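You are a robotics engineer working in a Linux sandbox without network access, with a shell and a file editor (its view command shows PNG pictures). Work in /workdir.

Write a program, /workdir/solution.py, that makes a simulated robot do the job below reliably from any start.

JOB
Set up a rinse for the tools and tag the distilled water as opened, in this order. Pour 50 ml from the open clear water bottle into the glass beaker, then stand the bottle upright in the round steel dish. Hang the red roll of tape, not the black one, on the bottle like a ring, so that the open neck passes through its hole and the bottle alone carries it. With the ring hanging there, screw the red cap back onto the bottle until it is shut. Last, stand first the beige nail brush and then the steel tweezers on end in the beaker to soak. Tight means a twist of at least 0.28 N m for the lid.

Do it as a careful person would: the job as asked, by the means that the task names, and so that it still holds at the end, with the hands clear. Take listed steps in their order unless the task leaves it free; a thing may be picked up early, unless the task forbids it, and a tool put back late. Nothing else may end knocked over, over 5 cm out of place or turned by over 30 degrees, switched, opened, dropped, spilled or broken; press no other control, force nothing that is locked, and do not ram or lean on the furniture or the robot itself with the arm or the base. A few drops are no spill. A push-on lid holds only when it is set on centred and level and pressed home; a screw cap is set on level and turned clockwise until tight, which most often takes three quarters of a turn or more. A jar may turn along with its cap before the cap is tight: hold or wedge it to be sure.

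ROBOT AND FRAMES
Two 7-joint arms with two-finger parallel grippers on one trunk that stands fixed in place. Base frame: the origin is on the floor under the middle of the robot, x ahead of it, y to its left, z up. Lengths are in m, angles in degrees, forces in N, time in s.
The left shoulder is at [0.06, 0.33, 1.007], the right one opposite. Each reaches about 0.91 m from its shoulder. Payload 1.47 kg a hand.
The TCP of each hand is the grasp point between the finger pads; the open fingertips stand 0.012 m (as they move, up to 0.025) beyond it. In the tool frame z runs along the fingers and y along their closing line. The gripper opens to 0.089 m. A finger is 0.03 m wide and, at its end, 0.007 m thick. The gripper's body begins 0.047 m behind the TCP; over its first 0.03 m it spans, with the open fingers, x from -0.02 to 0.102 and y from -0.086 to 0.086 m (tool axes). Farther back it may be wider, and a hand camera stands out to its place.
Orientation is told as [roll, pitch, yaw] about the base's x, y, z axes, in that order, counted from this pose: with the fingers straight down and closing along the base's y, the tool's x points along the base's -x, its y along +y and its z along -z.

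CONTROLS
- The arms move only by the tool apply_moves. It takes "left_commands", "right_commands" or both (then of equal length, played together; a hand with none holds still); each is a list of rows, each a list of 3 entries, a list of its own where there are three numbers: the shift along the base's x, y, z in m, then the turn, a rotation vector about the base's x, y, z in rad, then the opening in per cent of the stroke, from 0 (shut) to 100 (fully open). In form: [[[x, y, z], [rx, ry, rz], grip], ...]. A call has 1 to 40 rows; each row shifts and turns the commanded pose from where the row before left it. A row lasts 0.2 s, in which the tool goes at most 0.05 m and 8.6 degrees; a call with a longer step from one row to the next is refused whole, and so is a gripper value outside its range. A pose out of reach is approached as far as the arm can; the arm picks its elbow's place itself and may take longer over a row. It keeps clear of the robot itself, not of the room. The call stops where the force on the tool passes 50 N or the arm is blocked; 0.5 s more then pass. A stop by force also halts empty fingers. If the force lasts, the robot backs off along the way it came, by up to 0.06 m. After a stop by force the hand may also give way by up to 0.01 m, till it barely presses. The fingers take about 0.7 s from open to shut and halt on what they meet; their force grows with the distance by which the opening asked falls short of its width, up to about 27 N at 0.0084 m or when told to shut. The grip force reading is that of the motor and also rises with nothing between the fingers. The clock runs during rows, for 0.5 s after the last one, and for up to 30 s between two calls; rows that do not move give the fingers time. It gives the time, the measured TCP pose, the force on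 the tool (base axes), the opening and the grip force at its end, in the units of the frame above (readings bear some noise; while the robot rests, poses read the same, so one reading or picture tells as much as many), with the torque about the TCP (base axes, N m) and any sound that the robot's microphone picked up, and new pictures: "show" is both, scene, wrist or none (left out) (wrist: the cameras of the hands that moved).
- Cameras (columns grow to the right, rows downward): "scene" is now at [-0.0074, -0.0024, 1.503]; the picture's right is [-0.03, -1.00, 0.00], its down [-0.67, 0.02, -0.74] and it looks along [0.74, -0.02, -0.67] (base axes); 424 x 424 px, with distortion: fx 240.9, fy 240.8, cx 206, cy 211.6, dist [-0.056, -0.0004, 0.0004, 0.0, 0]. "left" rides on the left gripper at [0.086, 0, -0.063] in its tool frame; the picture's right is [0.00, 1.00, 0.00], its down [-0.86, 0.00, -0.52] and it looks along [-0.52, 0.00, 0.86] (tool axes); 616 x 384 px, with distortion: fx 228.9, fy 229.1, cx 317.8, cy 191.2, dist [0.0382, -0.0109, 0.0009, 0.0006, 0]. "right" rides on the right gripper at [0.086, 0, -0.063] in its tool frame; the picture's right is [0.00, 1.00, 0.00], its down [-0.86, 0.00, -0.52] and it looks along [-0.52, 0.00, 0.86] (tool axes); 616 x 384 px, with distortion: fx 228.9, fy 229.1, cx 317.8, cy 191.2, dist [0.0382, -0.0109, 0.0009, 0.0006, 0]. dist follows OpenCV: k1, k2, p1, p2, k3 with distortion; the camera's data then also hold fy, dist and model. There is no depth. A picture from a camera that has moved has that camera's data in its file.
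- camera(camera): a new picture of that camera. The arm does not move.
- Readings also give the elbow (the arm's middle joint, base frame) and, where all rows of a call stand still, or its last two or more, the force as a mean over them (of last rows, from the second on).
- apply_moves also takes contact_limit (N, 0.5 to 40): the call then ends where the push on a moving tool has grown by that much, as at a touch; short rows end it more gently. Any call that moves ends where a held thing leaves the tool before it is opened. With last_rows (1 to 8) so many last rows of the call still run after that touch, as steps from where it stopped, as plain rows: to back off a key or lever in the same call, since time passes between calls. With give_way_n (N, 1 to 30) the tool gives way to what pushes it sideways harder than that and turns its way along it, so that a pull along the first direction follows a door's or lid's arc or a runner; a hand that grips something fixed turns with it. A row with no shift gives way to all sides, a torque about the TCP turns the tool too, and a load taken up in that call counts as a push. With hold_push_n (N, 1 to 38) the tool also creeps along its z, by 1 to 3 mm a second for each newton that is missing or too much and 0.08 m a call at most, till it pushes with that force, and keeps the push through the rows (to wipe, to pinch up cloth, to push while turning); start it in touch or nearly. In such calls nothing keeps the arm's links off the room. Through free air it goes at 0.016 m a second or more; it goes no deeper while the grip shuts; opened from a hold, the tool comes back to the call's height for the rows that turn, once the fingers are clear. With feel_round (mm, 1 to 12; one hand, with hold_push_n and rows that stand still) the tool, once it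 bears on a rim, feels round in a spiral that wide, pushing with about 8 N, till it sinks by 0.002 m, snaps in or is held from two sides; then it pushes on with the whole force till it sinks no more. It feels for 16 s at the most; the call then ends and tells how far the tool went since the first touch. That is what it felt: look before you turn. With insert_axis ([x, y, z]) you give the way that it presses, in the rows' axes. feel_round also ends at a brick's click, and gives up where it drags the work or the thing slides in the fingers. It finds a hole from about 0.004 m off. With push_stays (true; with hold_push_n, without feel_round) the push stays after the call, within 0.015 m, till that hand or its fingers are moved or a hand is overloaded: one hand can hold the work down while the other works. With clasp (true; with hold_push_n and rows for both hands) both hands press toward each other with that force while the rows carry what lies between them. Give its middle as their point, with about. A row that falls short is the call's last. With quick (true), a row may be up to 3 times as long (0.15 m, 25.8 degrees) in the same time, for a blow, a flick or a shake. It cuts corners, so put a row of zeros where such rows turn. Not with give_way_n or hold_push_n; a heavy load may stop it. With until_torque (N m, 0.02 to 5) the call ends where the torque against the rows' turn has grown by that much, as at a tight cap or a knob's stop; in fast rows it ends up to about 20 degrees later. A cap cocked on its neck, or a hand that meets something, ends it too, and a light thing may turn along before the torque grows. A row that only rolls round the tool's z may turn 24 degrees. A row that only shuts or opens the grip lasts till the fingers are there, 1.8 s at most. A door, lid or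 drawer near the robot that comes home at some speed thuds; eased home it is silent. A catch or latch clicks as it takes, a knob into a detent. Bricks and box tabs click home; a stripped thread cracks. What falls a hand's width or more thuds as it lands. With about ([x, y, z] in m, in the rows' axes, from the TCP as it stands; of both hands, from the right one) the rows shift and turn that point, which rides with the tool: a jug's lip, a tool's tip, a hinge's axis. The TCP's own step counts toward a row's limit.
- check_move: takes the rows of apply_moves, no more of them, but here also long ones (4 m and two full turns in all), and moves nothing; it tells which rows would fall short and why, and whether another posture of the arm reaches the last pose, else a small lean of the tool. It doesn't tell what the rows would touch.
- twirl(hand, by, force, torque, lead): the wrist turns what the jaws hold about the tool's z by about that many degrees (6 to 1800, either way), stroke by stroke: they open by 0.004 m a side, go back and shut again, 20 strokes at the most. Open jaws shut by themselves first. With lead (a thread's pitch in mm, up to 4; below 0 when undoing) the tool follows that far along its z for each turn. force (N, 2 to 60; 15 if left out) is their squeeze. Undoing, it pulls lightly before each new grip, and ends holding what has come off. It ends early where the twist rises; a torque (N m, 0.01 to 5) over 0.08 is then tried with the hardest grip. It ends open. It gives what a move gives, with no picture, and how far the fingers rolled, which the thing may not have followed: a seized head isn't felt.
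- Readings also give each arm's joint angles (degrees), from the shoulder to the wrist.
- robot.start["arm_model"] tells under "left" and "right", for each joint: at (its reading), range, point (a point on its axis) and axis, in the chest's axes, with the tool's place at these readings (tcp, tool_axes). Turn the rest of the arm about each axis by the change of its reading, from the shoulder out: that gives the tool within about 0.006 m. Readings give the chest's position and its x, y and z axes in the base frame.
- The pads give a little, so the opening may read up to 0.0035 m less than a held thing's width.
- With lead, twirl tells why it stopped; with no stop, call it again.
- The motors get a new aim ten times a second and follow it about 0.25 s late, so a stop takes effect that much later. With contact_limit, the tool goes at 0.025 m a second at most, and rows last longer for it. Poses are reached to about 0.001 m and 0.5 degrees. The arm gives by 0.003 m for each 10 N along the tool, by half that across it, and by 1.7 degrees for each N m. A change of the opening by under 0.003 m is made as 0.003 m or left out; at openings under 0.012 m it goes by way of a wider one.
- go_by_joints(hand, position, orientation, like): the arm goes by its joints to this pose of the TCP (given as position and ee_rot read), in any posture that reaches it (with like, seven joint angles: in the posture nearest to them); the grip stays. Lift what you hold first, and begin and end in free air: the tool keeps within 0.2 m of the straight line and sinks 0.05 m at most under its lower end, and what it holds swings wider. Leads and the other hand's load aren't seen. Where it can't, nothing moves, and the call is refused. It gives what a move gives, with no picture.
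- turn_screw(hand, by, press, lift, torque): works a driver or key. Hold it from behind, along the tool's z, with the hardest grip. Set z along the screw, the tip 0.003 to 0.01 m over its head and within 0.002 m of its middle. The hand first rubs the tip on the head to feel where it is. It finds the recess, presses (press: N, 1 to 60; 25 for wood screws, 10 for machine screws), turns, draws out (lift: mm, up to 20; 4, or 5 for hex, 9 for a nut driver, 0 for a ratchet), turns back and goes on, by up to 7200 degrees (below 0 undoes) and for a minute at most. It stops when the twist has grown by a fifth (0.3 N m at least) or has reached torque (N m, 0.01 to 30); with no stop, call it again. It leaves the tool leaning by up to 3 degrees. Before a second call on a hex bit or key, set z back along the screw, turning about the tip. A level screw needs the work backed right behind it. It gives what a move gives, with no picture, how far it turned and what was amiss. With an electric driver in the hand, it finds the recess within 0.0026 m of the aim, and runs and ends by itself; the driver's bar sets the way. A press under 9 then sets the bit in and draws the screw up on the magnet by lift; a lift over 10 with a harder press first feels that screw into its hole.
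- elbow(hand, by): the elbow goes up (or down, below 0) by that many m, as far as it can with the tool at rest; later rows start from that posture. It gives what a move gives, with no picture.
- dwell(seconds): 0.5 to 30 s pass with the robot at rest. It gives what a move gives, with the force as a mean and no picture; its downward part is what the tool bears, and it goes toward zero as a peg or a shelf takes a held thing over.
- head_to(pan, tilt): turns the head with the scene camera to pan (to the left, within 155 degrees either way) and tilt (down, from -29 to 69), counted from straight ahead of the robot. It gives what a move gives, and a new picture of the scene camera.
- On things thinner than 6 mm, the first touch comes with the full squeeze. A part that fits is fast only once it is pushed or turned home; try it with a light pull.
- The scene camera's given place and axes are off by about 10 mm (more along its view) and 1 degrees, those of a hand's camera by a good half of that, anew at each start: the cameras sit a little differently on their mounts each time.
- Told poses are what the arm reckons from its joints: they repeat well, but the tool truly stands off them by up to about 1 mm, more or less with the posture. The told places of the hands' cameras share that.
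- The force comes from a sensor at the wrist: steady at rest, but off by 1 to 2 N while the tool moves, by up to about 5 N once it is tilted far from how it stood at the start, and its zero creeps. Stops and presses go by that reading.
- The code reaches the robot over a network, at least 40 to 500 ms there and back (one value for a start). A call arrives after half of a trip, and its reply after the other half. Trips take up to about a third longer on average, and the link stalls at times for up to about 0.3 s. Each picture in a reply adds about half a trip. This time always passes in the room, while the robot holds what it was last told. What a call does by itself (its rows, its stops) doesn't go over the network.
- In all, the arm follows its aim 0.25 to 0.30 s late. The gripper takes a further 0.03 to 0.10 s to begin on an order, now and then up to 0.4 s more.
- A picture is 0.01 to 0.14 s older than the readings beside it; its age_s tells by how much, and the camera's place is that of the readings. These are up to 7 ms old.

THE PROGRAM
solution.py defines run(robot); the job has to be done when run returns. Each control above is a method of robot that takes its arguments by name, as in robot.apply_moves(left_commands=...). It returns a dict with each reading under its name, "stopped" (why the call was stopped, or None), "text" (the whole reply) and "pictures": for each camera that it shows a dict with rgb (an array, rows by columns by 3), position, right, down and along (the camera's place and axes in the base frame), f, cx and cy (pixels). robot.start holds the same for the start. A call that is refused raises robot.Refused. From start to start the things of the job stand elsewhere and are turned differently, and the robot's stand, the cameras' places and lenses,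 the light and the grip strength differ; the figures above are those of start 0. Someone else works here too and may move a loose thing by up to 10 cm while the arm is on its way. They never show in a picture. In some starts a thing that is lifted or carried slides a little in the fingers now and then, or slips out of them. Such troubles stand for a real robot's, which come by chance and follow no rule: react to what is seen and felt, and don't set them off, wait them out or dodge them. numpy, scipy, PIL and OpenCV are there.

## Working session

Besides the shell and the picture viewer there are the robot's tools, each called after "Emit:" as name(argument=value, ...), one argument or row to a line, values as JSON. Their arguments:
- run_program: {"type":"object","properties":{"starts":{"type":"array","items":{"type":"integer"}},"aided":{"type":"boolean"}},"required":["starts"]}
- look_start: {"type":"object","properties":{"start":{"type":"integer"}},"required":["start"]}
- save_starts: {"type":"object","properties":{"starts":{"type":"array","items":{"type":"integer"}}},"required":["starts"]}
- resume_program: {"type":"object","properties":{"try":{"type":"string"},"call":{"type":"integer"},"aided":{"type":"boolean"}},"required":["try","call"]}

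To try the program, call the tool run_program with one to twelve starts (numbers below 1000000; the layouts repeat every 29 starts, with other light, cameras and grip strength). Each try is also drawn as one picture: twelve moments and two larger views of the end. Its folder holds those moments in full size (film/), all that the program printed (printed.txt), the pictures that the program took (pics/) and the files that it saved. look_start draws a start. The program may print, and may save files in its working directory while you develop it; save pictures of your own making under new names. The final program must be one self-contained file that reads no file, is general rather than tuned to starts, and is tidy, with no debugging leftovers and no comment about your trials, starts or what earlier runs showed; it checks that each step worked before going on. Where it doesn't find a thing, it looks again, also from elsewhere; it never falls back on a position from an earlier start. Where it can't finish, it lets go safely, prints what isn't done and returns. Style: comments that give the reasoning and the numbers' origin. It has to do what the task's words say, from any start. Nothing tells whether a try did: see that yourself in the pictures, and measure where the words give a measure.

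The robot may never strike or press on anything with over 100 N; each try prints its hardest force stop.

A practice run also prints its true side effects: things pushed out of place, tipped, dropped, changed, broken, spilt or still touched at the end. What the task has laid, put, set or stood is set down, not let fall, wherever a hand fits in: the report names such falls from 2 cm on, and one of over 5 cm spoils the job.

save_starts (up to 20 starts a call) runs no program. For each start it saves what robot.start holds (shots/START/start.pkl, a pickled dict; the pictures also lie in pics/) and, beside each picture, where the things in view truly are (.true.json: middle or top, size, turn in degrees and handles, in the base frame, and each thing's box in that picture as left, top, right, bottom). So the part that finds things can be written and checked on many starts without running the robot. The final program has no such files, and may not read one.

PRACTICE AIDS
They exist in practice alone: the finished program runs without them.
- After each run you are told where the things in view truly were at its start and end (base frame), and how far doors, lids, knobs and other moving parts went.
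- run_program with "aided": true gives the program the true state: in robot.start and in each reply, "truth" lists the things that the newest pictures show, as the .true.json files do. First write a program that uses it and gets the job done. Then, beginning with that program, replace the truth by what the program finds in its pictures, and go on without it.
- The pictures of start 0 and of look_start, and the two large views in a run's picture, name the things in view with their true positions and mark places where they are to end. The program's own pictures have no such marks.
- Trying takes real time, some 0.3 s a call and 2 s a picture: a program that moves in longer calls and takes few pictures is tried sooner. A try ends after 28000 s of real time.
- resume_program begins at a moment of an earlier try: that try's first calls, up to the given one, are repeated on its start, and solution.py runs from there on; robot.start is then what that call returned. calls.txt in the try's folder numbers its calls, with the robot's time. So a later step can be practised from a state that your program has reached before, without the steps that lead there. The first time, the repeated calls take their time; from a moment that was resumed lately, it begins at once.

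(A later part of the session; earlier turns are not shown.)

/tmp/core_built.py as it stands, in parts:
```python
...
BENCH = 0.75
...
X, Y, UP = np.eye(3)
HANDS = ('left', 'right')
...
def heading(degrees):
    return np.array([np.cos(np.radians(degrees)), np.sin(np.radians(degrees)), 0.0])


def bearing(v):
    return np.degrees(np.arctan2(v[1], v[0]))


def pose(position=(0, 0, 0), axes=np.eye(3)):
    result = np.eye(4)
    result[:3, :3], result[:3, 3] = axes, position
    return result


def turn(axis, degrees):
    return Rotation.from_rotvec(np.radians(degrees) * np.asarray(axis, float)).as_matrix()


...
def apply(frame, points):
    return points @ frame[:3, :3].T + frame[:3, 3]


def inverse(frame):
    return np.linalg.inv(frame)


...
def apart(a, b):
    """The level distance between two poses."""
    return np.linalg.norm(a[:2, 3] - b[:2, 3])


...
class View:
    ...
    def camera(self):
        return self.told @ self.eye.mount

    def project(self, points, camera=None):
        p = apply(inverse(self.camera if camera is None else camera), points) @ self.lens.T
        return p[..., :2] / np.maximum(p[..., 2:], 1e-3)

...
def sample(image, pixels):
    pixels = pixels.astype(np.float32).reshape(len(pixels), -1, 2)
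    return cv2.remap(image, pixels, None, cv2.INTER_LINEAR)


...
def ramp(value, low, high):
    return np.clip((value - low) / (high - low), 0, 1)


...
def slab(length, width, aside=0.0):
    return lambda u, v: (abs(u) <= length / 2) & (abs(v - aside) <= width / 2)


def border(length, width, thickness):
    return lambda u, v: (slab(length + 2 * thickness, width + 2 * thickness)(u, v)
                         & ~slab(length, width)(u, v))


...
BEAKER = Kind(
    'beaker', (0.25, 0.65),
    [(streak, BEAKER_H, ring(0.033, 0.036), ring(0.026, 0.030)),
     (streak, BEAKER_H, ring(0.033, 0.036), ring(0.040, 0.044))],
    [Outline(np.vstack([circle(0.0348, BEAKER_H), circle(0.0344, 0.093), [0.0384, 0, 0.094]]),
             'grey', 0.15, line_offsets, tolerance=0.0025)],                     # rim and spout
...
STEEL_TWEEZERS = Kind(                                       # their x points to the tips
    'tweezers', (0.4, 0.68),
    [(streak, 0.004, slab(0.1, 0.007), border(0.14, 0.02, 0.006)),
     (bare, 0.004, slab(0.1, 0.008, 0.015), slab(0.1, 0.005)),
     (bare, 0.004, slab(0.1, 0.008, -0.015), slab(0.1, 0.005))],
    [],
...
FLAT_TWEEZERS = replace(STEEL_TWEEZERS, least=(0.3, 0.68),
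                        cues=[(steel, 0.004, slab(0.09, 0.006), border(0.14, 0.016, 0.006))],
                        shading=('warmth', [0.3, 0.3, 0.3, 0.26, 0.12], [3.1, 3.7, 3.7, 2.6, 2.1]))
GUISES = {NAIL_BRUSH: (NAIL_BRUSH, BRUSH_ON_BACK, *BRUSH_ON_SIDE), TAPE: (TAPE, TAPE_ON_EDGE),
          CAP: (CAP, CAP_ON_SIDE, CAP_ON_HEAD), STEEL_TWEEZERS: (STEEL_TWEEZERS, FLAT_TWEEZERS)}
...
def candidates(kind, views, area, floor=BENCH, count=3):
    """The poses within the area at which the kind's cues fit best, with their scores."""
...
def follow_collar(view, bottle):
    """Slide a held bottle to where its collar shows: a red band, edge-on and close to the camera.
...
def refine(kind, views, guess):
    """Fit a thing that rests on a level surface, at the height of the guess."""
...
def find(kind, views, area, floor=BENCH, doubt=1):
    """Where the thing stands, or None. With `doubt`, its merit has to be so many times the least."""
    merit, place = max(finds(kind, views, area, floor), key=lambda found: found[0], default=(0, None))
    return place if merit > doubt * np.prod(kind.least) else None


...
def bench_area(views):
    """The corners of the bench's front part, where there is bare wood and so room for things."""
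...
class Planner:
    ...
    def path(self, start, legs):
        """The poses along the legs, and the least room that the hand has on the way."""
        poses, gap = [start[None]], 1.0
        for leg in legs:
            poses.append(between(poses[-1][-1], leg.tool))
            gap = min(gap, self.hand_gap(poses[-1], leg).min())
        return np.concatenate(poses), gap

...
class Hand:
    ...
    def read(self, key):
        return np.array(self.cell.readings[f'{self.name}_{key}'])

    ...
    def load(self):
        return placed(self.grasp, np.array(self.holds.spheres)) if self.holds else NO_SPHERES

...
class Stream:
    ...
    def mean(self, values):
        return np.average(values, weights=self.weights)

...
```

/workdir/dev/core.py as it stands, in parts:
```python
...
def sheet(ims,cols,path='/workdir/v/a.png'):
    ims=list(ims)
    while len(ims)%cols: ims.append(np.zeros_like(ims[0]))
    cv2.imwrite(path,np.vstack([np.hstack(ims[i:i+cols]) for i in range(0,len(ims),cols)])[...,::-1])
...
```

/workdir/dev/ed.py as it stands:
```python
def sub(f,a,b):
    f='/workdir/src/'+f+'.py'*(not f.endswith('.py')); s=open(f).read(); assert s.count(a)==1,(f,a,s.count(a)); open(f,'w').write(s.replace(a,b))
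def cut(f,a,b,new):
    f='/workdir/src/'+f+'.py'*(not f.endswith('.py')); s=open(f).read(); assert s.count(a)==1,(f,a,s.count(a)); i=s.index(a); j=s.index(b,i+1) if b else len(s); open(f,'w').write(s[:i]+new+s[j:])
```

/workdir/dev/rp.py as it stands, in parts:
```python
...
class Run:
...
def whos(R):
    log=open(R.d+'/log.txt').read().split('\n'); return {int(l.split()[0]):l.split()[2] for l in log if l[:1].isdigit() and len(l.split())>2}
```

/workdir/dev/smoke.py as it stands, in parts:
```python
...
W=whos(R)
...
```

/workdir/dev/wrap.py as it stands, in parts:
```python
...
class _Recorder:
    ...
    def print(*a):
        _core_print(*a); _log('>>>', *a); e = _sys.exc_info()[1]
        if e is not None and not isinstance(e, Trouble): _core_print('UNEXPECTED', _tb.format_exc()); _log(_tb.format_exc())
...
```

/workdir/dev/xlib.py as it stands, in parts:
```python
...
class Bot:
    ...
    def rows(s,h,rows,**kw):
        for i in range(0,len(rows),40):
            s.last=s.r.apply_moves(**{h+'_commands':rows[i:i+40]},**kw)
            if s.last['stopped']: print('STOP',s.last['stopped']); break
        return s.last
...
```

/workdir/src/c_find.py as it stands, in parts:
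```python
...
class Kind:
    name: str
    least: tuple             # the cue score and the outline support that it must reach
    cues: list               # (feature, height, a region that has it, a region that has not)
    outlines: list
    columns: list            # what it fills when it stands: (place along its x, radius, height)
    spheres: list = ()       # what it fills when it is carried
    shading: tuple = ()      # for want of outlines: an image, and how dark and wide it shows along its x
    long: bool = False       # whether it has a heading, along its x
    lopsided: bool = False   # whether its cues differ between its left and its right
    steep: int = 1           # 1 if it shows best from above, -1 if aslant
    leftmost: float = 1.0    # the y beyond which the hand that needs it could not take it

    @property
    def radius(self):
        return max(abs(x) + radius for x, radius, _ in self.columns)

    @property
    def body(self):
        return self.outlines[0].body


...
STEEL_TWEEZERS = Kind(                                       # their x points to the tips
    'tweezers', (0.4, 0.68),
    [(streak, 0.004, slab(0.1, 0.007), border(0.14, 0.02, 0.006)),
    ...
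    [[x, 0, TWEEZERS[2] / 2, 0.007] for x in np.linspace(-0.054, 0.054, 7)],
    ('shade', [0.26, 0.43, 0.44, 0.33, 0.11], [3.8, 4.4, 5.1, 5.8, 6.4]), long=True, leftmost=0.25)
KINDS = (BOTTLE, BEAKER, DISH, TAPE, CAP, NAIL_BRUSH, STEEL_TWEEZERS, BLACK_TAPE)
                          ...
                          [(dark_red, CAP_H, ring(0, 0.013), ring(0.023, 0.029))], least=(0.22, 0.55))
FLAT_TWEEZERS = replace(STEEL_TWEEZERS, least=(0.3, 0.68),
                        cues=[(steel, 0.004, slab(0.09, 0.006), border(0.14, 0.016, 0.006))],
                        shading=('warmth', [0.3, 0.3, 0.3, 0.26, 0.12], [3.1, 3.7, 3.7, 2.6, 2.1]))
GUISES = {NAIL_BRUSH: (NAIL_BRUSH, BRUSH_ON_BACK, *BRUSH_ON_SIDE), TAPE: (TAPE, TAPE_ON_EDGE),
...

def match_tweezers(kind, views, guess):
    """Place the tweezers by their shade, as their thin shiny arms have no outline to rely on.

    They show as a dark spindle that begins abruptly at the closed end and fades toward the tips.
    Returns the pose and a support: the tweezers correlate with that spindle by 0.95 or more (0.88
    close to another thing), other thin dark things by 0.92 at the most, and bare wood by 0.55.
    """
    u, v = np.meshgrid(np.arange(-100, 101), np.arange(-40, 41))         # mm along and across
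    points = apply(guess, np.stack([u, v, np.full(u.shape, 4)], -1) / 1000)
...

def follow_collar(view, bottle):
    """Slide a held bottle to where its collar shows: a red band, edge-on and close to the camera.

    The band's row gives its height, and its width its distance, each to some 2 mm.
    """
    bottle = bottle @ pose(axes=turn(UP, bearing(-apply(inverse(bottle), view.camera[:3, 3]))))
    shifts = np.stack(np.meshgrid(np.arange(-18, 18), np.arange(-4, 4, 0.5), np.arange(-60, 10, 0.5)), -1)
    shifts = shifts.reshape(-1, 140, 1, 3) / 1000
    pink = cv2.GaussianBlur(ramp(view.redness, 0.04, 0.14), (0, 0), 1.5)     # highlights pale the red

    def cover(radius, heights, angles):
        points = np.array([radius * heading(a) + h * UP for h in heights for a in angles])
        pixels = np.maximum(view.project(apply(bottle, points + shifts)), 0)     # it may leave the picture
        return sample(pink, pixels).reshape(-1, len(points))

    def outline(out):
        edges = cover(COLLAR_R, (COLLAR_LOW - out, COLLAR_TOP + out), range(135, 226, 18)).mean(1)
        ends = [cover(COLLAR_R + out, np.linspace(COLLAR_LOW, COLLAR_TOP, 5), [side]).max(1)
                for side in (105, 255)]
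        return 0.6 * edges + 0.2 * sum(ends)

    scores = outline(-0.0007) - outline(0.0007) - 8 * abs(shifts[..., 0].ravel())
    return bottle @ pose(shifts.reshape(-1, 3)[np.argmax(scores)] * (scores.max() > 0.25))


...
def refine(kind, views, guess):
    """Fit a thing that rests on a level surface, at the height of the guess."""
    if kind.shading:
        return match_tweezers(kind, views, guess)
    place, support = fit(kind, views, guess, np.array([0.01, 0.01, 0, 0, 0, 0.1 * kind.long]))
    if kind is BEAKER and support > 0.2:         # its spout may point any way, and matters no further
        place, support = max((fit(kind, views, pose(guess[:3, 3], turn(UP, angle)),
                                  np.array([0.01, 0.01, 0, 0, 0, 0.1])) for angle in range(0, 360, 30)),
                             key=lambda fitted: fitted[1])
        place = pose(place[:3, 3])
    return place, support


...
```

```bash
cd /workdir/dev; export OMP_NUM_THREADS=1 OPENBLAS_NUM_THREADS=1; cp -r ../src /tmp/src032; cat > e1.py <<'E'
from ed import *
cut('c_find','def match_tweezers(','def follow_collar(','''def groove_map(views, image, points):
    """By what share an image is lower than on both sides, on a grid of 1 mm that runs along its rows."""
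    total, weights = np.zeros((2, *points.shape[:2]), np.float32)
    for view in views:
        pixels = view.project(points)
        level = cv2.GaussianBlur(sample(getattr(view, image), pixels), (0, 0), 1)
        around = cv2.morphologyEx(level, cv2.MORPH_CLOSE, np.ones((25, 1)))
        on_wood = ramp(around / max(np.median(around[30:-30]), 0.05), 0.6, 0.8)   # not beyond its edge
        weight = (cv2.erode(sample(view.clear, pixels), np.ones((5, 5)))
                  / np.linalg.norm(view.camera[:3, 3] - points.mean((0, 1))) ** 4)
        total += weight * on_wood * np.clip((around - level) / (abs(around) + 0.05), 0, 0.7)
        weights += weight
    return total / (weights + 1e-6)


def match_tweezers(kind, views, guess, again=True):
    """Place the tweezers by their shade and tint, as their thin shiny arms have no outline to rely on.

    Returns the pose and a support. The tweezers correlate with their patterns by 0.83 or more, even
    close to another thing; other thin things do by 0.75 at the most, and bare wood by 0.5.
    """
    u, v = np.meshgrid(np.arange(-100, 101), np.arange(-40, 41))         # mm along and across
    points = apply(guess, np.stack([u, v, np.full(u.shape, 4)], -1) / 1000)
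    maps = [groove_map(views, pattern[0], points) for pattern in kind.patterns]
    u, v, found = u[20:-20, 25:-25], v[20:-20, 25:-25], []
    for angle in [*range(-10, 11), *range(170, 191)]:
        c, s, _ = heading(angle)
        along, across, likeness = c * u + s * v, c * v - s * u, 0
        for groove, (_, *profiles) in zip(maps, kind.patterns):
            depth, width, aside = (np.interp(along, [-56, -28, 0, 28, 56], p) for p in profiles)
            arms = sum(np.exp(-0.5 * ((across + side * aside) / width) ** 2) for side in (1, -1))
            template = (ramp(-abs(along), -64, -56) * depth * arms).astype(np.float32)
            likeness = likeness + cv2.matchTemplate(groove, template, cv2.TM_CCOEFF_NORMED) / len(maps)
        _, best, _, (column, row) = cv2.minMaxLoc(likeness)
        found.append((best, angle, (column - 25) / 1000, (row - 20) / 1000))
    best, angle, x, y = max(found)
    place = guess @ pose([x, y, 0], turn(UP, angle))
    if again and abs(x) > 0.02:                                          # the end of the range searched
        return match_tweezers(kind, views, place, again=False)
    return place, ramp(best, 0.5, 1)


''')
sub('c_find',"    shading: tuple = ()      # for want of outlines: an image, and how dark and wide it shows along its x",
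"    patterns: tuple = ()     # for want of outlines: (image; depth, width and offset of two grooves in it)")
sub('c_find',"    if kind.shading:","    if kind.patterns:")
sub('c_find',"""    ('shade', [0.26, 0.43, 0.44, 0.33, 0.11], [3.8, 4.4, 5.1, 5.8, 6.4]), long=True, leftmost=0.25)""",
"""    # At five places from the closed end on, in mm: their shadow is a spindle, and their steel a V.
    [('shade', [0.26, 0.43, 0.44, 0.33, 0.11], [3.8, 4.4, 5.1, 5.8, 6.4], [0] * 5),
     ('warmth', [0.09, 0.1, 0.1, 0.07, 0.05], [1.9] * 5, [0.3, 1.7, 3.0, 3.9, 4.7])],
    long=True, leftmost=0.25)""")
sub('c_find',"'tweezers', (0.4, 0.68),","'tweezers', (0.4, 0.58),")
sub('c_find',"""least=(0.3, 0.68),
                        cues=[(steel, 0.004, slab(0.09, 0.006), border(0.14, 0.016, 0.006))],
                        shading=('warmth', [0.3, 0.3, 0.3, 0.26, 0.12], [3.1, 3.7, 3.7, 2.6, 2.1]))""",
"""least=(0.3, 0.76),
                        cues=[(steel, 0.004, slab(0.09, 0.006), border(0.14, 0.016, 0.006))],
                        patterns=[('warmth', [0.3, 0.3, 0.3, 0.26, 0.12], [3.1, 3.7, 3.7, 2.6, 2.1], [0] * 5)])""")
E
PYTHONPATH=. python3 e1.py; grep -n "shading" ../src/*.py
cat > t155.py <<'E'
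from rp import *
import importlib.util
old=''.join(open(f).read() for f in sorted(glob.glob('/tmp/src032/*.py'))); open('/tmp/old032.py','w').write(old); import old032 as O
part=int(sys.argv[1]); 
def cor(s): return round(.5+.5*float(s),2)
if part==0:
  K=pickle.load(open('flat.pkl','rb')); RR={}
  for d,i,p,tilt in K:
    R=RR.setdefault(d,Run(d)); v=R.view(i); o=[]
    for g in GUISES[STEEL_TWEEZERS]:
        sc,gu=candidates(g,[v],p[:2,3]+[[-.1],[.1]],count=1)[0]; q,s=refine(g,[v],gu); e=apply(inverse(p),q[:3,3])*1000
        o.append(f'c{sc:.2f} s{cor(s):.2f} e({e[0]:.0f},{e[1]:.0f}) h{(bearing(q[:3,0])-bearing(p[:3,0])+180)%360-180:.0f}')
    print(d[-3:],i,tilt,o,flush=True)
  R=Run('032_start358'); area=bench_area([R.view(i,h) for i in range(1,5) for h in HANDS]); true=pose([.724,-.330,BENCH],turn(UP,-102))
  for i in (236,239,242,245,261,264,267,386,411):
    v=R.view(i)
    for k in GUISES[STEEL_TWEEZERS]:
        print(i,[(round(float(sc),2),round(float(apart(q,true))*1000),round(float(q[:3,0]@true[:3,0])),cor(s)) for sc,g in candidates(k,[v],area) for q,s in [match_tweezers(k,[v],g)]])
for d in sorted(glob.glob('/workdir/runs/0[23]*'))[part::2]:
    n=int(d.split('/')[-1][:3])
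    if n not in (29,30,31,32) or not os.path.exists(d+'/calls.pkl'): continue
    R=Run(d); W=whos(R); V=[R.view(i,h) for i in range(1,5) for h in HANDS]; area=bench_area(V)
    C_=[(sc,g,*match_tweezers(STEEL_TWEEZERS,V,g)) for sc,g in candidates(STEEL_TWEEZERS,V,area,count=5)]
    b=max(C_,key=lambda c:c[0]*c[3]); ob=O.match_tweezers(O.STEEL_TWEEZERS,V,b[1])[0]
    def dd(p,q): e=apply(inverse(q),p[:3,3])*1000; return f'({e[0]:.0f},{e[1]:.0f},{(bearing(p[:3,0])-bearing(q[:3,0])+180)%360-180:.0f})'
    o=f'{d[-12:]} survey {cor(b[3])} {dd(b[2],ob)} false {max([cor(c[3]) for c in C_ if apart(c[2],b[2])>.01],default=0)}'
    for i in [i for i,w in W.items() if 'soak_tweezers' in w and w.endswith('close_in/look')][:2]:
        v=R.view(i); p,s=match_tweezers(STEEL_TWEEZERS,[v],b[2]); op=O.match_tweezers(O.STEEL_TWEEZERS,[v],b[2])[0]; o+=f' | {cor(s)} {dd(p,op)}'
    fs=[[0],[0]]
    for i in [i for i,w in W.items() if 'soak_tweezers' in w and w.endswith('watch/look')][-1:]:
        v=R.view(i)
        for k,f in zip(GUISES[STEEL_TWEEZERS],fs): f+=[cor(match_tweezers(k,[v],g)[1]) for sc,g in candidates(k,[v],area) if sc>k.least[0]]
    print(o,'end false',max(fs[0]),max(fs[1]),flush=True)
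E
(python3 t155.py 0 >/tmp/o0 & python3 t155.py 1 > /tmp/o1; wait); cat /tmp/o0 /tmp/o1
```

```text
304 25 178 ['c0.83 s0.86 e(-1,-3) h-1', 'c0.54 s0.50 e(-146,-14) h117']
304 28 178 ['c0.74 s0.93 e(-2,-1) h-1', 'c0.79 s0.50 e(-40,-92) h-30']
304 34 178 ['c0.79 s0.97 e(-3,-1) h0', 'c0.73 s0.73 e(-1,-102) h-35']
304 37 178 ['c0.65 s0.94 e(-3,-1) h0', 'c0.63 s0.50 e(-65,-106) h-82']
305 22 90 ['c0.72 s0.91 e(2,-1) h-1', 'c0.82 s0.98 e(1,-2) h-2']
305 25 90 ['c0.54 s0.90 e(2,-1) h-2', 'c0.95 s0.98 e(1,-1) h-1']
305 31 90 ['c0.47 s0.88 e(2,-1) h-1', 'c0.96 s0.98 e(1,-1) h-1']
305 34 90 ['c0.57 s0.90 e(3,-1) h-1', 'c0.94 s0.98 e(1,-1) h-1']
306 22 90 ['c0.78 s0.91 e(1,1) h-1', 'c0.85 s0.98 e(-1,0) h-1']
306 25 90 ['c0.60 s0.88 e(2,-1) h-2', 'c0.95 s0.98 e(-0,1) h-0']
306 31 90 ['c0.50 s0.87 e(1,-1) h-2', 'c0.95 s0.98 e(-2,-1) h-0']
306 34 90 ['c0.46 s0.89 e(2,0) h-1', 'c0.96 s0.98 e(0,0) h-0']
307 22 0 ['c0.71 s0.91 e(-1,-1) h1', 'c0.00 s0.74 e(-28,-1) h-178']
307 25 0 ['c0.65 s0.92 e(-1,0) h0', 'c0.44 s0.51 e(39,84) h-100']
307 31 0 ['c0.79 s0.91 e(2,0) h0', 'c0.50 s0.50 e(35,88) h-30']
307 34 0 ['c0.70 s0.92 e(-1,0) h0', 'c0.45 s0.51 e(88,106) h170']
309 250 90 ['c0.63 s0.91 e(0,-1) h1', 'c0.92 s0.99 e(1,-1) h0']
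309 253 90 ['c0.47 s0.84 e(-4,-1) h1', 'c0.98 s0.98 e(1,-1) h0']
309 257 90 ['c0.68 s0.92 e(-1,-1) h1', 'c0.89 s0.99 e(0,-1) h0']
309 260 90 ['c0.47 s0.83 e(-3,-2) h0', 'c0.98 s0.98 e(1,-1) h0']
308 230 -1 ['c0.75 s0.91 e(4,3) h0', 'c0.58 s0.50 e(25,119) h12']
308 233 -1 ['c0.83 s0.96 e(6,2) h0', 'c0.64 s0.85 e(7,4) h2']
310 270 -1 ['c0.63 s0.95 e(-1,-1) h-1', 'c0.16 s0.80 e(-2,2) h2']
310 276 -1 ['c0.67 s0.89 e(2,-1) h-1', 'c0.27 s0.50 e(125,21) h-168']
311 240 -1 ['c0.76 s0.90 e(-2,-3) h-1', 'c0.51 s0.51 e(-119,-58) h86']
311 243 -1 ['c0.57 s0.94 e(1,-1) h-1', 'c0.14 s0.50 e(110,130) h-104']
236 [(0.58, 324, -1, 0.63), (0.48, 131, 0, 0.65), (0.46, 2, 1, 0.89)]
236 [(0.84, 221, 1, 0.5), (0.72, 108, 1, 0.5), (0.62, 272, 0, 0.5)]
239 [(0.58, 23, 1, 0.66), (0.54, 325, -1, 0.62), (0.51, 462, 0, 0.5)]
239 [(0.78, 229, 1, 0.52), (0.76, 540, 0, 0.5), (0.68, 112, 1, 0.5)]
242 [(0.69, 3, 1, 0.87), (0.64, 155, -1, 0.53), (0.47, 289, 1, 0.63)]
242 [(0.88, 281, -1, 0.5), (0.68, 96, 1, 0.5), (0.57, 207, 0, 0.69)]
245 [(0.51, 323, -1, 0.62), (0.43, 336, -1, 0.55), (0.38, 311, 0, 0.52)]
245 [(1.22, 532, 0, 0.5), (0.93, 518, 0, 0.5), (0.77, 224, 1, 0.5)]
261 [(0.57, 325, -1, 0.63), (0.49, 129, 0, 0.66), (0.44, 129, 0, 0.68)]
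261 [(0.84, 229, 1, 0.5), (0.72, 108, 1, 0.5), (0.61, 272, 0, 0.5)]
264 [(0.72, 29, 1, 0.62), (0.56, 458, 0, 0.5), (0.53, 291, 1, 0.65)]
264 [(1.1, 571, -1, 0.5), (0.88, 232, -1, 0.5), (0.88, 525, 0, 0.5)]
267 [(0.71, 2, 1, 0.88), (0.6, 150, -1, 0.54), (0.43, 2, 1, 0.88)]
267 [(0.79, 279, -1, 0.5), (0.78, 294, 0, 0.5), (0.71, 229, 1, 0.51)]
386 [(0.76, 9, 1, 0.78), (0.67, 464, 0, 0.5), (0.58, 460, 1, 0.5)]
386 [(1.02, 558, 1, 0.5), (0.84, 388, -1, 0.55), (0.73, 498, 1, 0.5)]
411 [(0.59, 323, -1, 0.63), (0.52, 2, 1, 0.88), (0.47, 131, 0, 0.66)]
411 [(0.84, 226, 1, 0.5), (0.72, 78, -1, 0.5), (0.62, 270, 0, 0.5)]
029_start260 survey 0.87 (-1,-2,-1) false 0.69 | 0.89 (6,1,0) | 0.87 (2,1,-1) end false 0.62 0.62
029_start324 survey 0.95 (-3,0,2) false 0.68 | 0.95 (2,-1,0) | 0.94 (4,-1,0) end false 0.64 0.62
029_start326 survey 0.84 (14,-1,0) false 0.69 | 0.94 (4,1,0) | 0.94 (3,1,-1) end false 0.61 0.64
029_start328 survey 0.85 (-0,1,0) false 0.67 | 0.96 (4,-0,0) | 0.95 (4,-1,-1) end false 0.64 0.73
029_start330 survey 0.93 (3,1,-1) false 0.69 | 0.94 (4,-1,-1) | 0.93 (4,-1,1) end false 0.66 0.5
029_start332 survey 0.93 (-1,-0,-1) false 0.7 | 0.88 (0,-1,0) | 0.89 (2,-1,1) end false 0 0.5
030_start325 survey 0.81 (2,-2,1) false 0.7 | 0.96 (4,1,0) | 0.96 (3,0,-1) end false 0.5 0.5
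030_start335 survey 0.93 (3,0,1) false 0.7 | 0.97 (2,1,0) | 0.96 (2,1,0) end false 0 0.64
030_start337 survey 0.89 (-2,-0,1) false 0.7 | 0.91 (0,-1,0) | 0.9 (0,0,-1) end false 0.62 0.52
030_start339 survey 0.94 (2,-0,0) false 0.69 | 0.96 (3,-0,-1) | 0.95 (4,1,0) end false 0 0.56
030_start341 survey 0.84 (2,1,0) false 0.67 | 0.91 (2,1,0) | 0.86 (3,1,-1) end false 0.67 0.62
030_start343 survey 0.91 (0,0,0) false 0.63 | 0.94 (3,1,1) | 0.91 (3,1,-1) end false 0.66 0.64
031_start336 survey 0.71 (-1,3,0) false 0.7 | 0.9 (1,-2,-1) | 0.88 (3,-2,1) end false 0.62 0.5
031_start345 survey 0.89 (6,0,1) false 0.7 | 0.9 (-4,-0,0) | 0.88 (-2,-1,-1) end false 0.67 0.65
031_start347 survey 0.85 (-2,-2,-1) false 0.7 | 0.89 (6,1,0) | 0.89 (3,2,0) end false 0.62 0.56
031_start349 survey 0.94 (-1,1,1) false 0.7 | 0.95 (-1,1,-1) | 0.88 (-4,1,0) end false 0 0.63
031_start351 survey 0.9 (4,-1,-1) false 0.71 | 0.9 (4,1,0) | 0.81 (9,1,1) end false 0.96 0.81
031_start353 survey 0.94 (-2,-1,1) false 0.67 | 0.93 (3,-1,1) | 0.91 (4,-2,-1) end false 0.66 0.64
032_start343 survey 0.91 (1,0,1) false 0.63 | 0.93 (2,1,0) | 0.92 (2,1,0) end false 0.66 0.64
032_start352 survey 0.89 (2,-1,0) false 0.69 | 0.95 (4,1,1) | 0.94 (5,1,0) end false 0.64 0.53
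032_start356 survey 0.81 (5,0,-1) false 0.8 | 0.94 (3,-1,0) | 0.92 (2,0,2) end false 0.63 0.5
032_start358 survey 0.94 (0,0,0) false 0.68 | 0.91 (3,-1,1) | 0.91 (2,-1,1) end false 0.51 0.6
032_start360 survey 0.92 (4,-1,0) false 0.69 | 0.96 (2,0,0) | 0.96 (3,-0,-1) end false 0.5 0.5
032_start362 survey 0.94 (1,1,0) false 0.69 | 0.93 (0,2,0) | 0.89 (0,1,-1) end false 0 0.63
029_start323 survey 0.9 (1,-1,0) false 0.67 | 0.96 (4,1,0) | 0.94 (6,1,-1) end false 0.64 0.5
029_start325 survey 0.81 (1,-2,1) false 0.7 end false 0 0
029_start327 survey 0.88 (4,0,0) false 0.69 | 0.93 (4,-1,1) | 0.9 (4,-2,1) end false 0.63 0.5
029_start329 survey 0.95 (-2,-1,0) false 0.67 | 0.92 (2,-1,1) | 0.89 (2,-1,1) end false 0 0.5
029_start331 survey 0.94 (2,0,0) false 0.7 | 0.96 (3,0,0) | 0.5 (-22,13,177) end false 0 0.5
029_start333 survey 0.93 (0,1,1) false 0.71 | 0.92 (1,1,-1) | 0.9 (0,1,-1) end false 0 0.53
030_start334 survey 0.95 (0,0,0) false 0.69 | 0.96 (2,0,0) | 0.5 (1,0,0) end false 0.63 0.5
030_start336 survey 0.71 (-9,0,177) false 0.7 | 0.91 (1,-2,0) | 0.9 (3,-2,1) end false 0.63 0.5
030_start338 survey 0.81 (4,1,-1) false 0.7 | 0.92 (3,-2,0) | 0.88 (4,-1,1) end false 0.65 0.65
030_start340 survey 0.95 (1,1,1) false 0.65 | 0.96 (2,0,0) | 0.96 (1,1,1) end false 0.5 0.5
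030_start342 survey 0.89 (-1,-1,1) false 0.7 | 0.93 (2,0,1) | 0.92 (4,-1,1) end false 0 0.62
030_start344 survey 0.91 (-0,-1,0) false 0.7 | 0.95 (1,1,-1) | 0.91 (3,1,-1) end false 0.62 0.5
031_start343 survey 0.91 (1,0,1) false 0.63 end false 0 0
031_start346 survey 0.92 (0,-0,1) false 0.71 | 0.95 (1,-1,1) | 0.93 (0,0,2) end false 0 0.5
031_start348 survey 0.77 (-1,3,0) false 0.7 | 0.94 (4,-1,0) | 0.94 (2,-2,1) end false 0.5 0.55
031_start350 survey 0.9 (1,1,0) false 0.68 | 0.95 (3,0,1) | 0.94 (4,-1,1) end false 0.62 0.62
031_start352 survey 0.89 (2,0,1) false 0.68 | 0.95 (5,1,1) | 0.95 (5,1,0) end false 0.64 0.57
031_start354 survey 0.77 (-0,-2,2) false 0.7 | 0.95 (6,0,0) | 0.94 (3,1,-1) end false 0.5 0.5
032_start351 survey 0.91 (5,-1,-2) false 0.71 | 0.91 (5,1,0) | 0.82 (10,1,1) end false 0.68 0.53
032_start355 survey 0.61 (14,-2,-1) false 0.7 | 0.91 (6,1,-1) | 0.92 (4,1,0) end false 0.62 0.5
032_start357 survey 0.74 (-2,1,3) false 0.69 | 0.96 (3,0,0) | 0.94 (4,-1,-1) end false 0.63 0.64
032_start359 survey 0.92 (2,1,0) false 0.7 | 0.89 (3,-1,-1) | 0.91 (3,-1,1) end false 0.62 0.5
032_start361 survey 0.95 (-0,-0,-1) false 0.69 | 0.89 (1,-1,0) | 0.92 (3,-1,0) end false 0 0.5
032_start363 survey 0.94 (3,0,0) false 0.7 | 0.95 (1,1,0) | 0.9 (4,1,0) end false 0.63 0.58
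```

```bash
cd /workdir/dev; export OMP_NUM_THREADS=1 OPENBLAS_NUM_THREADS=1; cat > e1.py <<'E'
from ed import *
sub('c_find',"c * v - s * u, 0\n","c * v - s * u, []\n")
sub('c_find',"""            likeness = likeness + cv2.matchTemplate(groove, template, cv2.TM_CCOEFF_NORMED) / len(maps)
        _, best, _, (column, row) = cv2.minMaxLoc(likeness)
""","""            likeness.append(cv2.matchTemplate(groove, template, cv2.TM_CCOEFF_NORMED))
        # From afar only the first pattern shows; but alone it is more easily led astray.
        _, best, _, (column, row) = cv2.minMaxLoc(np.maximum(np.mean(likeness, 0), likeness[0] - 0.08))
""")
E
PYTHONPATH=. python3 e1.py; (python3 t155.py 0 >/tmp/o0 & python3 t155.py 1 > /tmp/o1; wait); cat /tmp/o0 /tmp/o1 | tail -n +27 | cut -c1-110 | awk 'NR<19 && NR%2==1 || NR>=19'
```

```text
236 [(0.58, 317, -1, 0.65), (0.48, 130, 0, 0.67), (0.46, 2, 1, 0.89)]
239 [(0.58, 23, 1, 0.82), (0.54, 316, -1, 0.63), (0.51, 463, 0, 0.7)]
242 [(0.69, 3, 1, 0.87), (0.64, 155, -1, 0.53), (0.47, 299, -1, 0.67)]
245 [(0.51, 323, -1, 0.62), (0.43, 336, -1, 0.55), (0.38, 311, 0, 0.52)]
261 [(0.57, 317, -1, 0.64), (0.49, 129, 0, 0.68), (0.44, 129, 0, 0.68)]
264 [(0.72, 30, 1, 0.78), (0.56, 456, 0, 0.68), (0.53, 290, 1, 0.65)]
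267 [(0.71, 2, 1, 0.88), (0.6, 150, -1, 0.54), (0.43, 3, 1, 0.88)]
386 [(0.76, 14, 1, 0.82), (0.67, 462, 0, 0.69), (0.58, 462, 1, 0.65)]
411 [(0.59, 316, -1, 0.65), (0.52, 2, 1, 0.88), (0.47, 131, 0, 0.68)]
029_start260 survey 0.89 (0,-0,0) false 0.69 | 0.9 (-1,0,0) | 0.87 (0,-0,0) end false 0.64 0.62
029_start324 survey 0.95 (-3,0,2) false 0.69 | 0.95 (2,-1,0) | 0.94 (4,-1,0) end false 0.65 0.62
029_start326 survey 0.9 (0,-0,0) false 0.69 | 0.94 (4,1,0) | 0.94 (3,1,-1) end false 0.68 0.64
029_start328 survey 0.91 (-0,0,0) false 0.67 | 0.96 (4,-0,0) | 0.95 (4,-1,-1) end false 0.65 0.73
029_start330 survey 0.93 (3,1,-1) false 0.69 | 0.94 (4,-1,-1) | 0.93 (4,-1,1) end false 0.66 0.5
029_start332 survey 0.93 (-1,-0,-1) false 0.7 | 0.9 (0,-0,0) | 0.89 (2,-1,1) end false 0 0.5
030_start325 survey 0.91 (0,0,0) false 0.71 | 0.96 (4,1,0) | 0.96 (3,1,-1) end false 0.5 0.5
030_start335 survey 0.93 (3,0,1) false 0.7 | 0.97 (2,1,0) | 0.96 (2,1,0) end false 0 0.64
030_start337 survey 0.91 (-1,-0,0) false 0.7 | 0.91 (0,-1,0) | 0.9 (0,0,-1) end false 0.63 0.52
030_start339 survey 0.94 (2,-0,0) false 0.69 | 0.96 (3,-0,-1) | 0.95 (4,1,0) end false 0 0.56
030_start341 survey 0.89 (0,-0,0) false 0.67 | 0.9 (2,1,0) | 0.89 (0,0,0) end false 0.67 0.62
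030_start343 survey 0.91 (0,0,0) false 0.64 | 0.94 (3,1,1) | 0.91 (3,1,-1) end false 0.68 0.64
031_start336 survey 0.91 (-0,-0,0) false 0.7 | 0.9 (2,-2,-1) | 0.88 (0,0,0) end false 0.67 0.5
031_start345 survey 0.9 (-0,0,0) false 0.72 | 0.9 (-2,-0,1) | 0.89 (-2,0,0) end false 0.67 0.65
031_start347 survey 0.9 (0,0,0) false 0.7 | 0.9 (-0,0,0) | 0.89 (3,2,0) end false 0.64 0.56
031_start349 survey 0.94 (-1,1,1) false 0.7 | 0.95 (-1,1,-1) | 0.88 (0,-0,0) end false 0 0.63
031_start351 survey 0.9 (4,-1,-1) false 0.73 | 0.9 (4,1,0) | 0.81 (9,1,1) end false 0.96 0.81
031_start353 survey 0.94 (-2,-1,1) false 0.68 | 0.93 (3,-1,1) | 0.91 (4,-2,-1) end false 0.67 0.64
032_start343 survey 0.91 (1,0,1) false 0.64 | 0.93 (2,1,0) | 0.92 (2,1,0) end false 0.67 0.64
032_start352 survey 0.91 (0,0,0) false 0.69 | 0.94 (4,1,1) | 0.94 (5,1,0) end false 0.64 0.53
032_start356 survey 0.9 (-0,0,0) false 0.69 | 0.94 (3,-1,0) | 0.92 (2,-1,1) end false 0.64 0.5
032_start358 survey 0.94 (0,0,0) false 0.69 | 0.91 (3,-1,1) | 0.91 (2,-1,1) end false 0.66 0.6
032_start360 survey 0.92 (4,-1,0) false 0.69 | 0.96 (2,0,0) | 0.96 (3,-0,-1) end false 0.5 0.5
032_start362 survey 0.94 (1,1,0) false 0.69 | 0.93 (0,2,0) | 0.89 (0,-0,0) end false 0 0.63
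029_start323 survey 0.91 (-0,0,0) false 0.67 | 0.96 (4,1,0) | 0.94 (6,1,-1) end false 0.64 0.5
029_start325 survey 0.91 (-1,0,0) false 0.71 end false 0 0
029_start327 survey 0.9 (0,0,0) false 0.69 | 0.93 (4,-2,0) | 0.9 (4,-2,1) end false 0.63 0.5
029_start329 survey 0.95 (-2,-1,0) false 0.69 | 0.92 (2,-1,1) | 0.89 (-1,-0,0) end false 0 0.5
029_start331 survey 0.94 (2,0,0) false 0.71 | 0.96 (3,0,0) | 0.5 (-1,0,0) end false 0 0.5
029_start333 survey 0.93 (0,1,1) false 0.71 | 0.92 (1,1,-1) | 0.9 (0,-0,0) end false 0 0.53
030_start334 survey 0.95 (0,0,0) false 0.69 | 0.96 (2,0,0) | 0.5 (1,0,0) end false 0.63 0.5
030_start336 survey 0.9 (-0,0,0) false 0.7 | 0.91 (2,-2,0) | 0.9 (3,-2,1) end false 0.68 0.5
030_start338 survey 0.9 (-1,-0,0) false 0.7 | 0.92 (3,-1,1) | 0.88 (4,-2,0) end false 0.66 0.65
030_start340 survey 0.95 (1,1,1) false 0.65 | 0.96 (2,0,0) | 0.96 (1,1,1) end false 0.52 0.5
030_start342 survey 0.91 (-1,0,0) false 0.7 | 0.93 (2,0,1) | 0.92 (4,-1,1) end false 0 0.62
030_start344 survey 0.91 (-0,-1,0) false 0.71 | 0.95 (1,1,-1) | 0.91 (3,1,-1) end false 0.62 0.5
031_start343 survey 0.91 (-1,-0,0) false 0.64 end false 0 0
031_start346 survey 0.92 (0,-0,1) false 0.72 | 0.95 (1,-1,1) | 0.93 (0,0,2) end false 0 0.5
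031_start348 survey 0.9 (0,0,0) false 0.7 | 0.94 (3,-1,0) | 0.94 (2,-2,1) end false 0.82 0.55
031_start350 survey 0.91 (0,0,0) false 0.69 | 0.95 (3,0,1) | 0.94 (4,-1,1) end false 0.64 0.62
031_start352 survey 0.91 (-0,0,0) false 0.68 | 0.95 (5,1,1) | 0.95 (5,1,0) end false 0.64 0.57
031_start354 survey 0.91 (0,-0,0) false 0.7 | 0.95 (5,-0,-1) | 0.95 (3,1,-1) end false 0.5 0.5
032_start351 survey 0.91 (5,-1,-2) false 0.73 | 0.91 (5,1,0) | 0.82 (10,1,1) end false 0.68 0.53
032_start355 survey 0.91 (0,0,0) false 0.7 | 0.91 (7,-0,-1) | 0.93 (4,1,0) end false 0.7 0.5
032_start357 survey 0.91 (-1,-0,0) false 0.7 | 0.96 (3,0,0) | 0.94 (4,-1,-1) end false 0.64 0.64
032_start359 survey 0.92 (2,1,0) false 0.7 | 0.9 (0,0,0) | 0.91 (3,-1,1) end false 0.62 0.5
032_start361 survey 0.95 (-0,-0,-1) false 0.69 | 0.9 (0,0,0) | 0.92 (3,-1,0) end false 0 0.5
032_start363 survey 0.94 (3,0,0) false 0.7 | 0.95 (1,1,0) | 0.9 (4,1,0) end false 0.63 0.58
```

```bash
cd /workdir/dev; export OMP_NUM_THREADS=1 OPENBLAS_NUM_THREADS=1; cat > t156.py <<'E'
from rp import *
out=[]
for d in sorted(glob.glob('/workdir/runs/0[23]*'))[int(sys.argv[1])::2]:
    n=int(d.split('/')[-1][:3])
    if n not in (20,21,25,29,30,31,32) or not os.path.exists(d+'/calls.pkl'): continue
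    R=Run(d); W=whos(R); area=bench_area([R.view(i,h) for i in range(1,5) for h in HANDS])
    I=[i for i,w in W.items() if 'soak_tweezers' in w and w.endswith('watch/look')][-1:]
    for i in I:
        v=R.view(i); b=find(BEAKER,[v],area)
        for k in GUISES[STEEL_TWEEZERS]:
            for sc,g in candidates(k,[v],area if b is None else b[:2,3]+[[-.16],[.16]]):
                p,s=match_tweezers(k,[v],g)
                if sc>k.least[0] and s>0.48:
                    print(d[-12:],i,k is FLAT_TWEEZERS,round(sc,2),round(.5+s/2,2),None if b is None else round(apart(p,b),3),flush=True)
                    im=v.rgb.copy(); q=v.project(apply(p,np.array([[-.06,0.01,0],[.06,0.01,0]]))).astype(int); cv2.line(im,tuple(q[0]),tuple(q[1]),(0,255,0)); cv2.putText(im,d[-12:],(4,16),0,.6,(255,255,0),2); out.append(im)
pickle.dump(out,open('/tmp/im%s.pkl'%sys.argv[1],'wb'))
E
(python3 t156.py 0 & python3 t156.py 1; wait); python3 -c "
from core import *
sheet((pickle.load(open('/tmp/im0.pkl','rb'))+pickle.load(open('/tmp/im1.pkl','rb')))[:6],2)"
```

```text
031_start351 281 True 0.59 0.81 0.043
```

View /workdir/v/a.png

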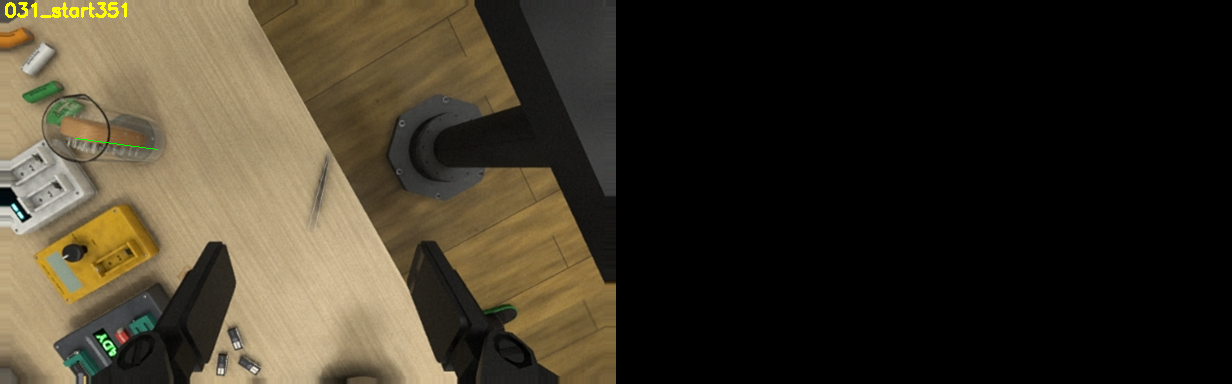

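```bash
cd /workdir/dev; export OMP_NUM_THREADS=1 OPENBLAS_NUM_THREADS=1; cat > t157.py <<'E'
from rp import *
out=[]
R=Run('031_start348'); W=whos(R); area=bench_area([R.view(i,h) for i in range(1,5) for h in HANDS])
i=[i for i,w in W.items() if 'soak_tweezers' in w and w.endswith('watch/look')][-1]
v=R.view(i); im=v.rgb.copy()
for sc,g in candidates(STEEL_TWEEZERS,[v],area):
    p,s=match_tweezers(STEEL_TWEEZERS,[v],g); print(sc,.5+s/2,p[:3,3]); q=v.project(apply(p,np.array([[-.06,0.01,0],[.06,0.01,0]]))).astype(int); cv2.line(im,tuple(q[0]),tuple(q[1]),(0,255,0)); cv2.putText(im,f'{.5+s/2:.2f}',tuple(q.mean(0).astype(int)),0,.5,(255,255,0))
sheet([im],1)
E
python3 t157.py; cat wrap.py; cat ../build.sh; cat smoke.py; sed -n 225,240p ../runs/032_start358/calls.txt
```

```text
0.43242404 0.8193474411964417 [ 0.83 -0.33  0.75]
0.35056353 0.5 [ 0.57 -0.26  0.75]
0.33647168 0.5 [ 0.61 -0.28  0.75]


# ---- dev wrapper (not part of the final program)
import pickle as _pickle, sys as _sys, traceback as _tb, time as _time
_core_run, _core_fit, _core_candidates, _core_print, _core_gauge, _core_let_run, _core_weighed = run, fit, candidates, print, gauge, Job.let_run, Stream.weighed
_NAMES = {'distilled water bottle': 'bottle', 'beaker': 'beaker', 'parts dish': 'dish', 'insulating tape': 'red tape', 'lid': 'cap', 'nail brush': 'nail brush', 'tweezers': 'tweezers'}
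_MID = {'bottle': 0.1215, 'beaker': 0.095, 'dish': 0.02, 'red tape': 0.0095, 'cap': 0.011, 'nail brush': 0.017, 'tweezers': 0.0045}
_LOG = None; _core_follow = Hand.follow_bottle
def _log(*a): _core_print(*a, file=_LOG, flush=True)
def _mm(v): return '(' + ','.join(f'{1000 * x:.1f}' for x in v) + ')'
def _who():
    f, names = _sys._getframe(2), []
    while f:
        n = f.f_code.co_name
        if n in ('run', '_core_run'): break
        if n not in ('call', 'command', 'play', '<listcomp>', '<genexpr>'): names.append(n)
        f = f.f_back
    return '/'.join(names[::-1])
class _Recorder:
    def __init__(s, robot):
        s.robot, s.start, s.Refused, s.n, s.calls, s.truth = robot, robot.start, robot.Refused, 0, [], {}
        s.black = None; s.keep('start', {}, robot.start)
    def keep(s, name, args, r):
        r = dict(r)
        if r.get('pictures'): r['pictures'] = {c: {k: v for k, v in p.items() if k != 'rgb'} for c, p in r['pictures'].items()}
        s.calls.append((name, args, r))
        T = r.get('truth') or []
        for t in (T['things'] if isinstance(T, dict) else T):
            n = _NAMES.get(t['name'])
            if n and r.get('pictures'):
                c = np.array(t.get('centre', t.get('top')))
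                if n == 'beaker': c[2] += 0.091
                if n == 'dish': c[2] += 0.006
                if n == 'red tape':
                    if s.black is None and t.get('yaw') == -90.0: s.black = c
                    if s.black is not None and np.linalg.norm(c - s.black) < 0.004: continue
                old = s.truth.get(n)
                if old is not None and np.linalg.norm(c - old[0]) > 0.0015 and name != 'start': _log(f'      TRUE {n} {_mm(old[0])} -> {_mm(c)} yaw {t.get("yaw")} tilt {t.get("tilt")}')
                s.truth[n] = (c, t.get('yaw'), t.get('tilt'), s.n)
    def __getattr__(s, name):
        def call(**args):
            s.n += 1
            try: r = getattr(s.robot, name)(**args)
            except s.Refused as e:
                s.calls.append((name, args, e.__class__.__name__ + str(e))); _log(s.n, _who(), name, 'REFUSED', e); raise
            h = args.get('hand') or ('left' if 'left_commands' in args else 'right'); info = ''
            if name == 'camera': info = args['camera']
            elif name == 'check_move': info = ' '.join(str(v) for k, v in r.items() if 'short' in k)[:300]
            elif name == 'dwell':
                z = from_angles(r['right_ee_rot'])[:, 2]
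                info = f"{(np.array(r['right_torque']) + np.cross(LEVER * z, r['right_ft_force'])) @ np.cross(UP, z) / LEVER:.2f} {-r['right_mean force'][2]:.2f}"
            else:
                R = from_angles(r[h + '_ee_rot'])
                info = f"{h[0]} {_mm(r[h + '_position'])} x^{np.degrees(np.arccos(np.clip(R[2, 0], -1, 1))):.1f} w{r[h + '_gripper_width'] * 1000:.1f} F{r[h + '_ft_force']} q{[round(a) for a in r[h + '_joint angles']]}".replace(', ', ',')
                if name == 'twirl': info += f" rolled {r.get('fingers rolled')} strokes {r.get('strokes')}"
            _log(s.n, f"{r.get('t', 0):.1f}", _who(), info, *(['STOP', r['stopped'][:140]] if r.get('stopped') else []), *[l for l in r.get('text', '').split('\n') if 'heard' in l])
            s.keep(name, args, r)
            return r
        return call
def run(robot):
    global _LOG, fit, candidates, print, gauge
    _LOG = open('log.txt', 'w'); rec = _Recorder(robot)
    def fit(kind, views, guess, *a, **k):
        place, support = _core_fit(kind, views, guess, *a, **k)
        mid = apply(place, _MID.get(kind.name, 0.0095) * UP); t = rec.truth.get(kind.name)
        if kind is not BEAKER or a[0][5] == 0: _log(f'      fit {kind.name} {support:.2f} at {_mm(mid)} lean {lean(place):.1f} d{_mm(place[:3, 3] - guess[:3, 3])}' + (f' err {_mm(mid - t[0])}' + '?' * (t[3] != rec.n) if t else ''))
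        return place, support
    def candidates(kind, *a, **k):
        c = _core_candidates(kind, *a, **k); _log(f'      cand {kind.name}', [round(float(s), 2) for s, _ in c]); return c
    def gauge(view, beaker):
        r = _core_gauge(view, beaker); _log('   ~~ gauge', r if r is None else round(r, 1)); return r
    def let_run(s, azimuth, rest, more):
        a = s.stream.amount; _core_let_run(s, azimuth, rest, more); _log(f'   ~~ run {a:.1f} + {more:.1f} -> {s.stream.amount:.1f} onset {s.stream.mean(s.stream.onset):.2f} err {s.stream.gauge_error}')
    def weighed(s, loss):
        a = s.amount; _core_weighed(s, loss); _log(f'   ~~ weighed {loss:.1f}: {a:.1f} -> {s.amount:.1f}')
    Job.let_run, Stream.weighed = let_run, weighed
    def print(*a):
        _core_print(*a); _log('>>>', *a); e = _sys.exc_info()[1]
        if e is not None and not isinstance(e, Trouble): _core_print('UNEXPECTED', _tb.format_exc()); _log(_tb.format_exc())
    def follow_bottle(s, view):
        try: _core_follow(s, view)
        finally: _log('      held', _mm(apply(s.grasp, GRASP_H * UP)), f'{np.degrees(np.arctan2(s.grasp[2, 2], s.grasp[0, 2])):.1f}')
    Hand.follow_bottle = follow_bottle
    try: _core_run(rec)
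    except Exception: _tb.print_exc(); _log(_tb.format_exc())
    _pickle.dump(rec.calls, open('calls.pkl', 'wb'))
#!/bin/sh
# ./build.sh dev -> with the logging wrapper; ./build.sh -> the final program
cd /workdir; cat src/*.py > solution.py
[ "$1" = dev ] && cat dev/wrap.py >> solution.py
python3 -c "import ast;ast.parse(open('/workdir/solution.py').read())"; wc -l solution.py
# replays a run's replies to solution.py for as long as it asks for the same controls
from rp import *
import importlib.util,tempfile
R=Run(sys.argv[1]); os.makedirs("/tmp/smoke"+os.environ.get("N",""),exist_ok=True); os.chdir("/tmp/smoke"+os.environ.get("N","")); spec=importlib.util.spec_from_file_location('sol','/workdir/solution.py'); sol=importlib.util.module_from_spec(spec); sys.modules['sol']=sol; spec.loader.exec_module(sol)
W=whos(R)
class End(BaseException): pass
class Rob:
    class Refused(Exception): pass
    def __init__(s): s.i=0; s.start=s.rep(0)
    def rep(s,i):
        r=dict(R.calls[i][2])
        if r.get('pictures'): r['pictures']={h:R.pic(i,h) for h in r['pictures'] if h in HANDS}
        return r
    def __getattr__(s,n):
        def f(**a):
            s.i+=1
            if s.i>=len(R.calls) or R.calls[s.i][0]!=n: raise End(f'diverged at {s.i}/{len(R.calls)}: {n}')
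            k=[k for k in a if k.endswith('_commands')]
            if k and n=='apply_moves' and k[0] in R.calls[s.i][1]:
                x,y=(np.sum([r[0]+r[1] for r in c[k[0]]],0) for c in (a,R.calls[s.i][1]))
                if np.linalg.norm((x-y)[:3])>0.0015 or np.linalg.norm((x-y)[3:])>0.02: print('  differs',s.i,W.get(s.i,'')[8:],((x-y)[:3]*1000).round(1),np.degrees((x-y)[3:]).round(1))
            if isinstance(R.calls[s.i][2],str): raise s.Refused(R.calls[s.i][2])
            return s.rep(s.i)
        return f
try: sol.run(Rob())
except End as e: print(e)
225 434.8 s apply_moves
226 436.2 s apply_moves
227 437.7 s apply_moves
228 437.9 s camera
229 439.0 s check_move
230 443.4 s apply_moves
231 443.6 s camera
232 445.4 s apply_moves
233 446.8 s apply_moves
234 447.4 s check_move
235 450.3 s apply_moves
236 450.5 s camera
237 453.1 s check_move
238 455.0 s apply_moves
239 455.2 s camera
240 457.9 s check_move
```

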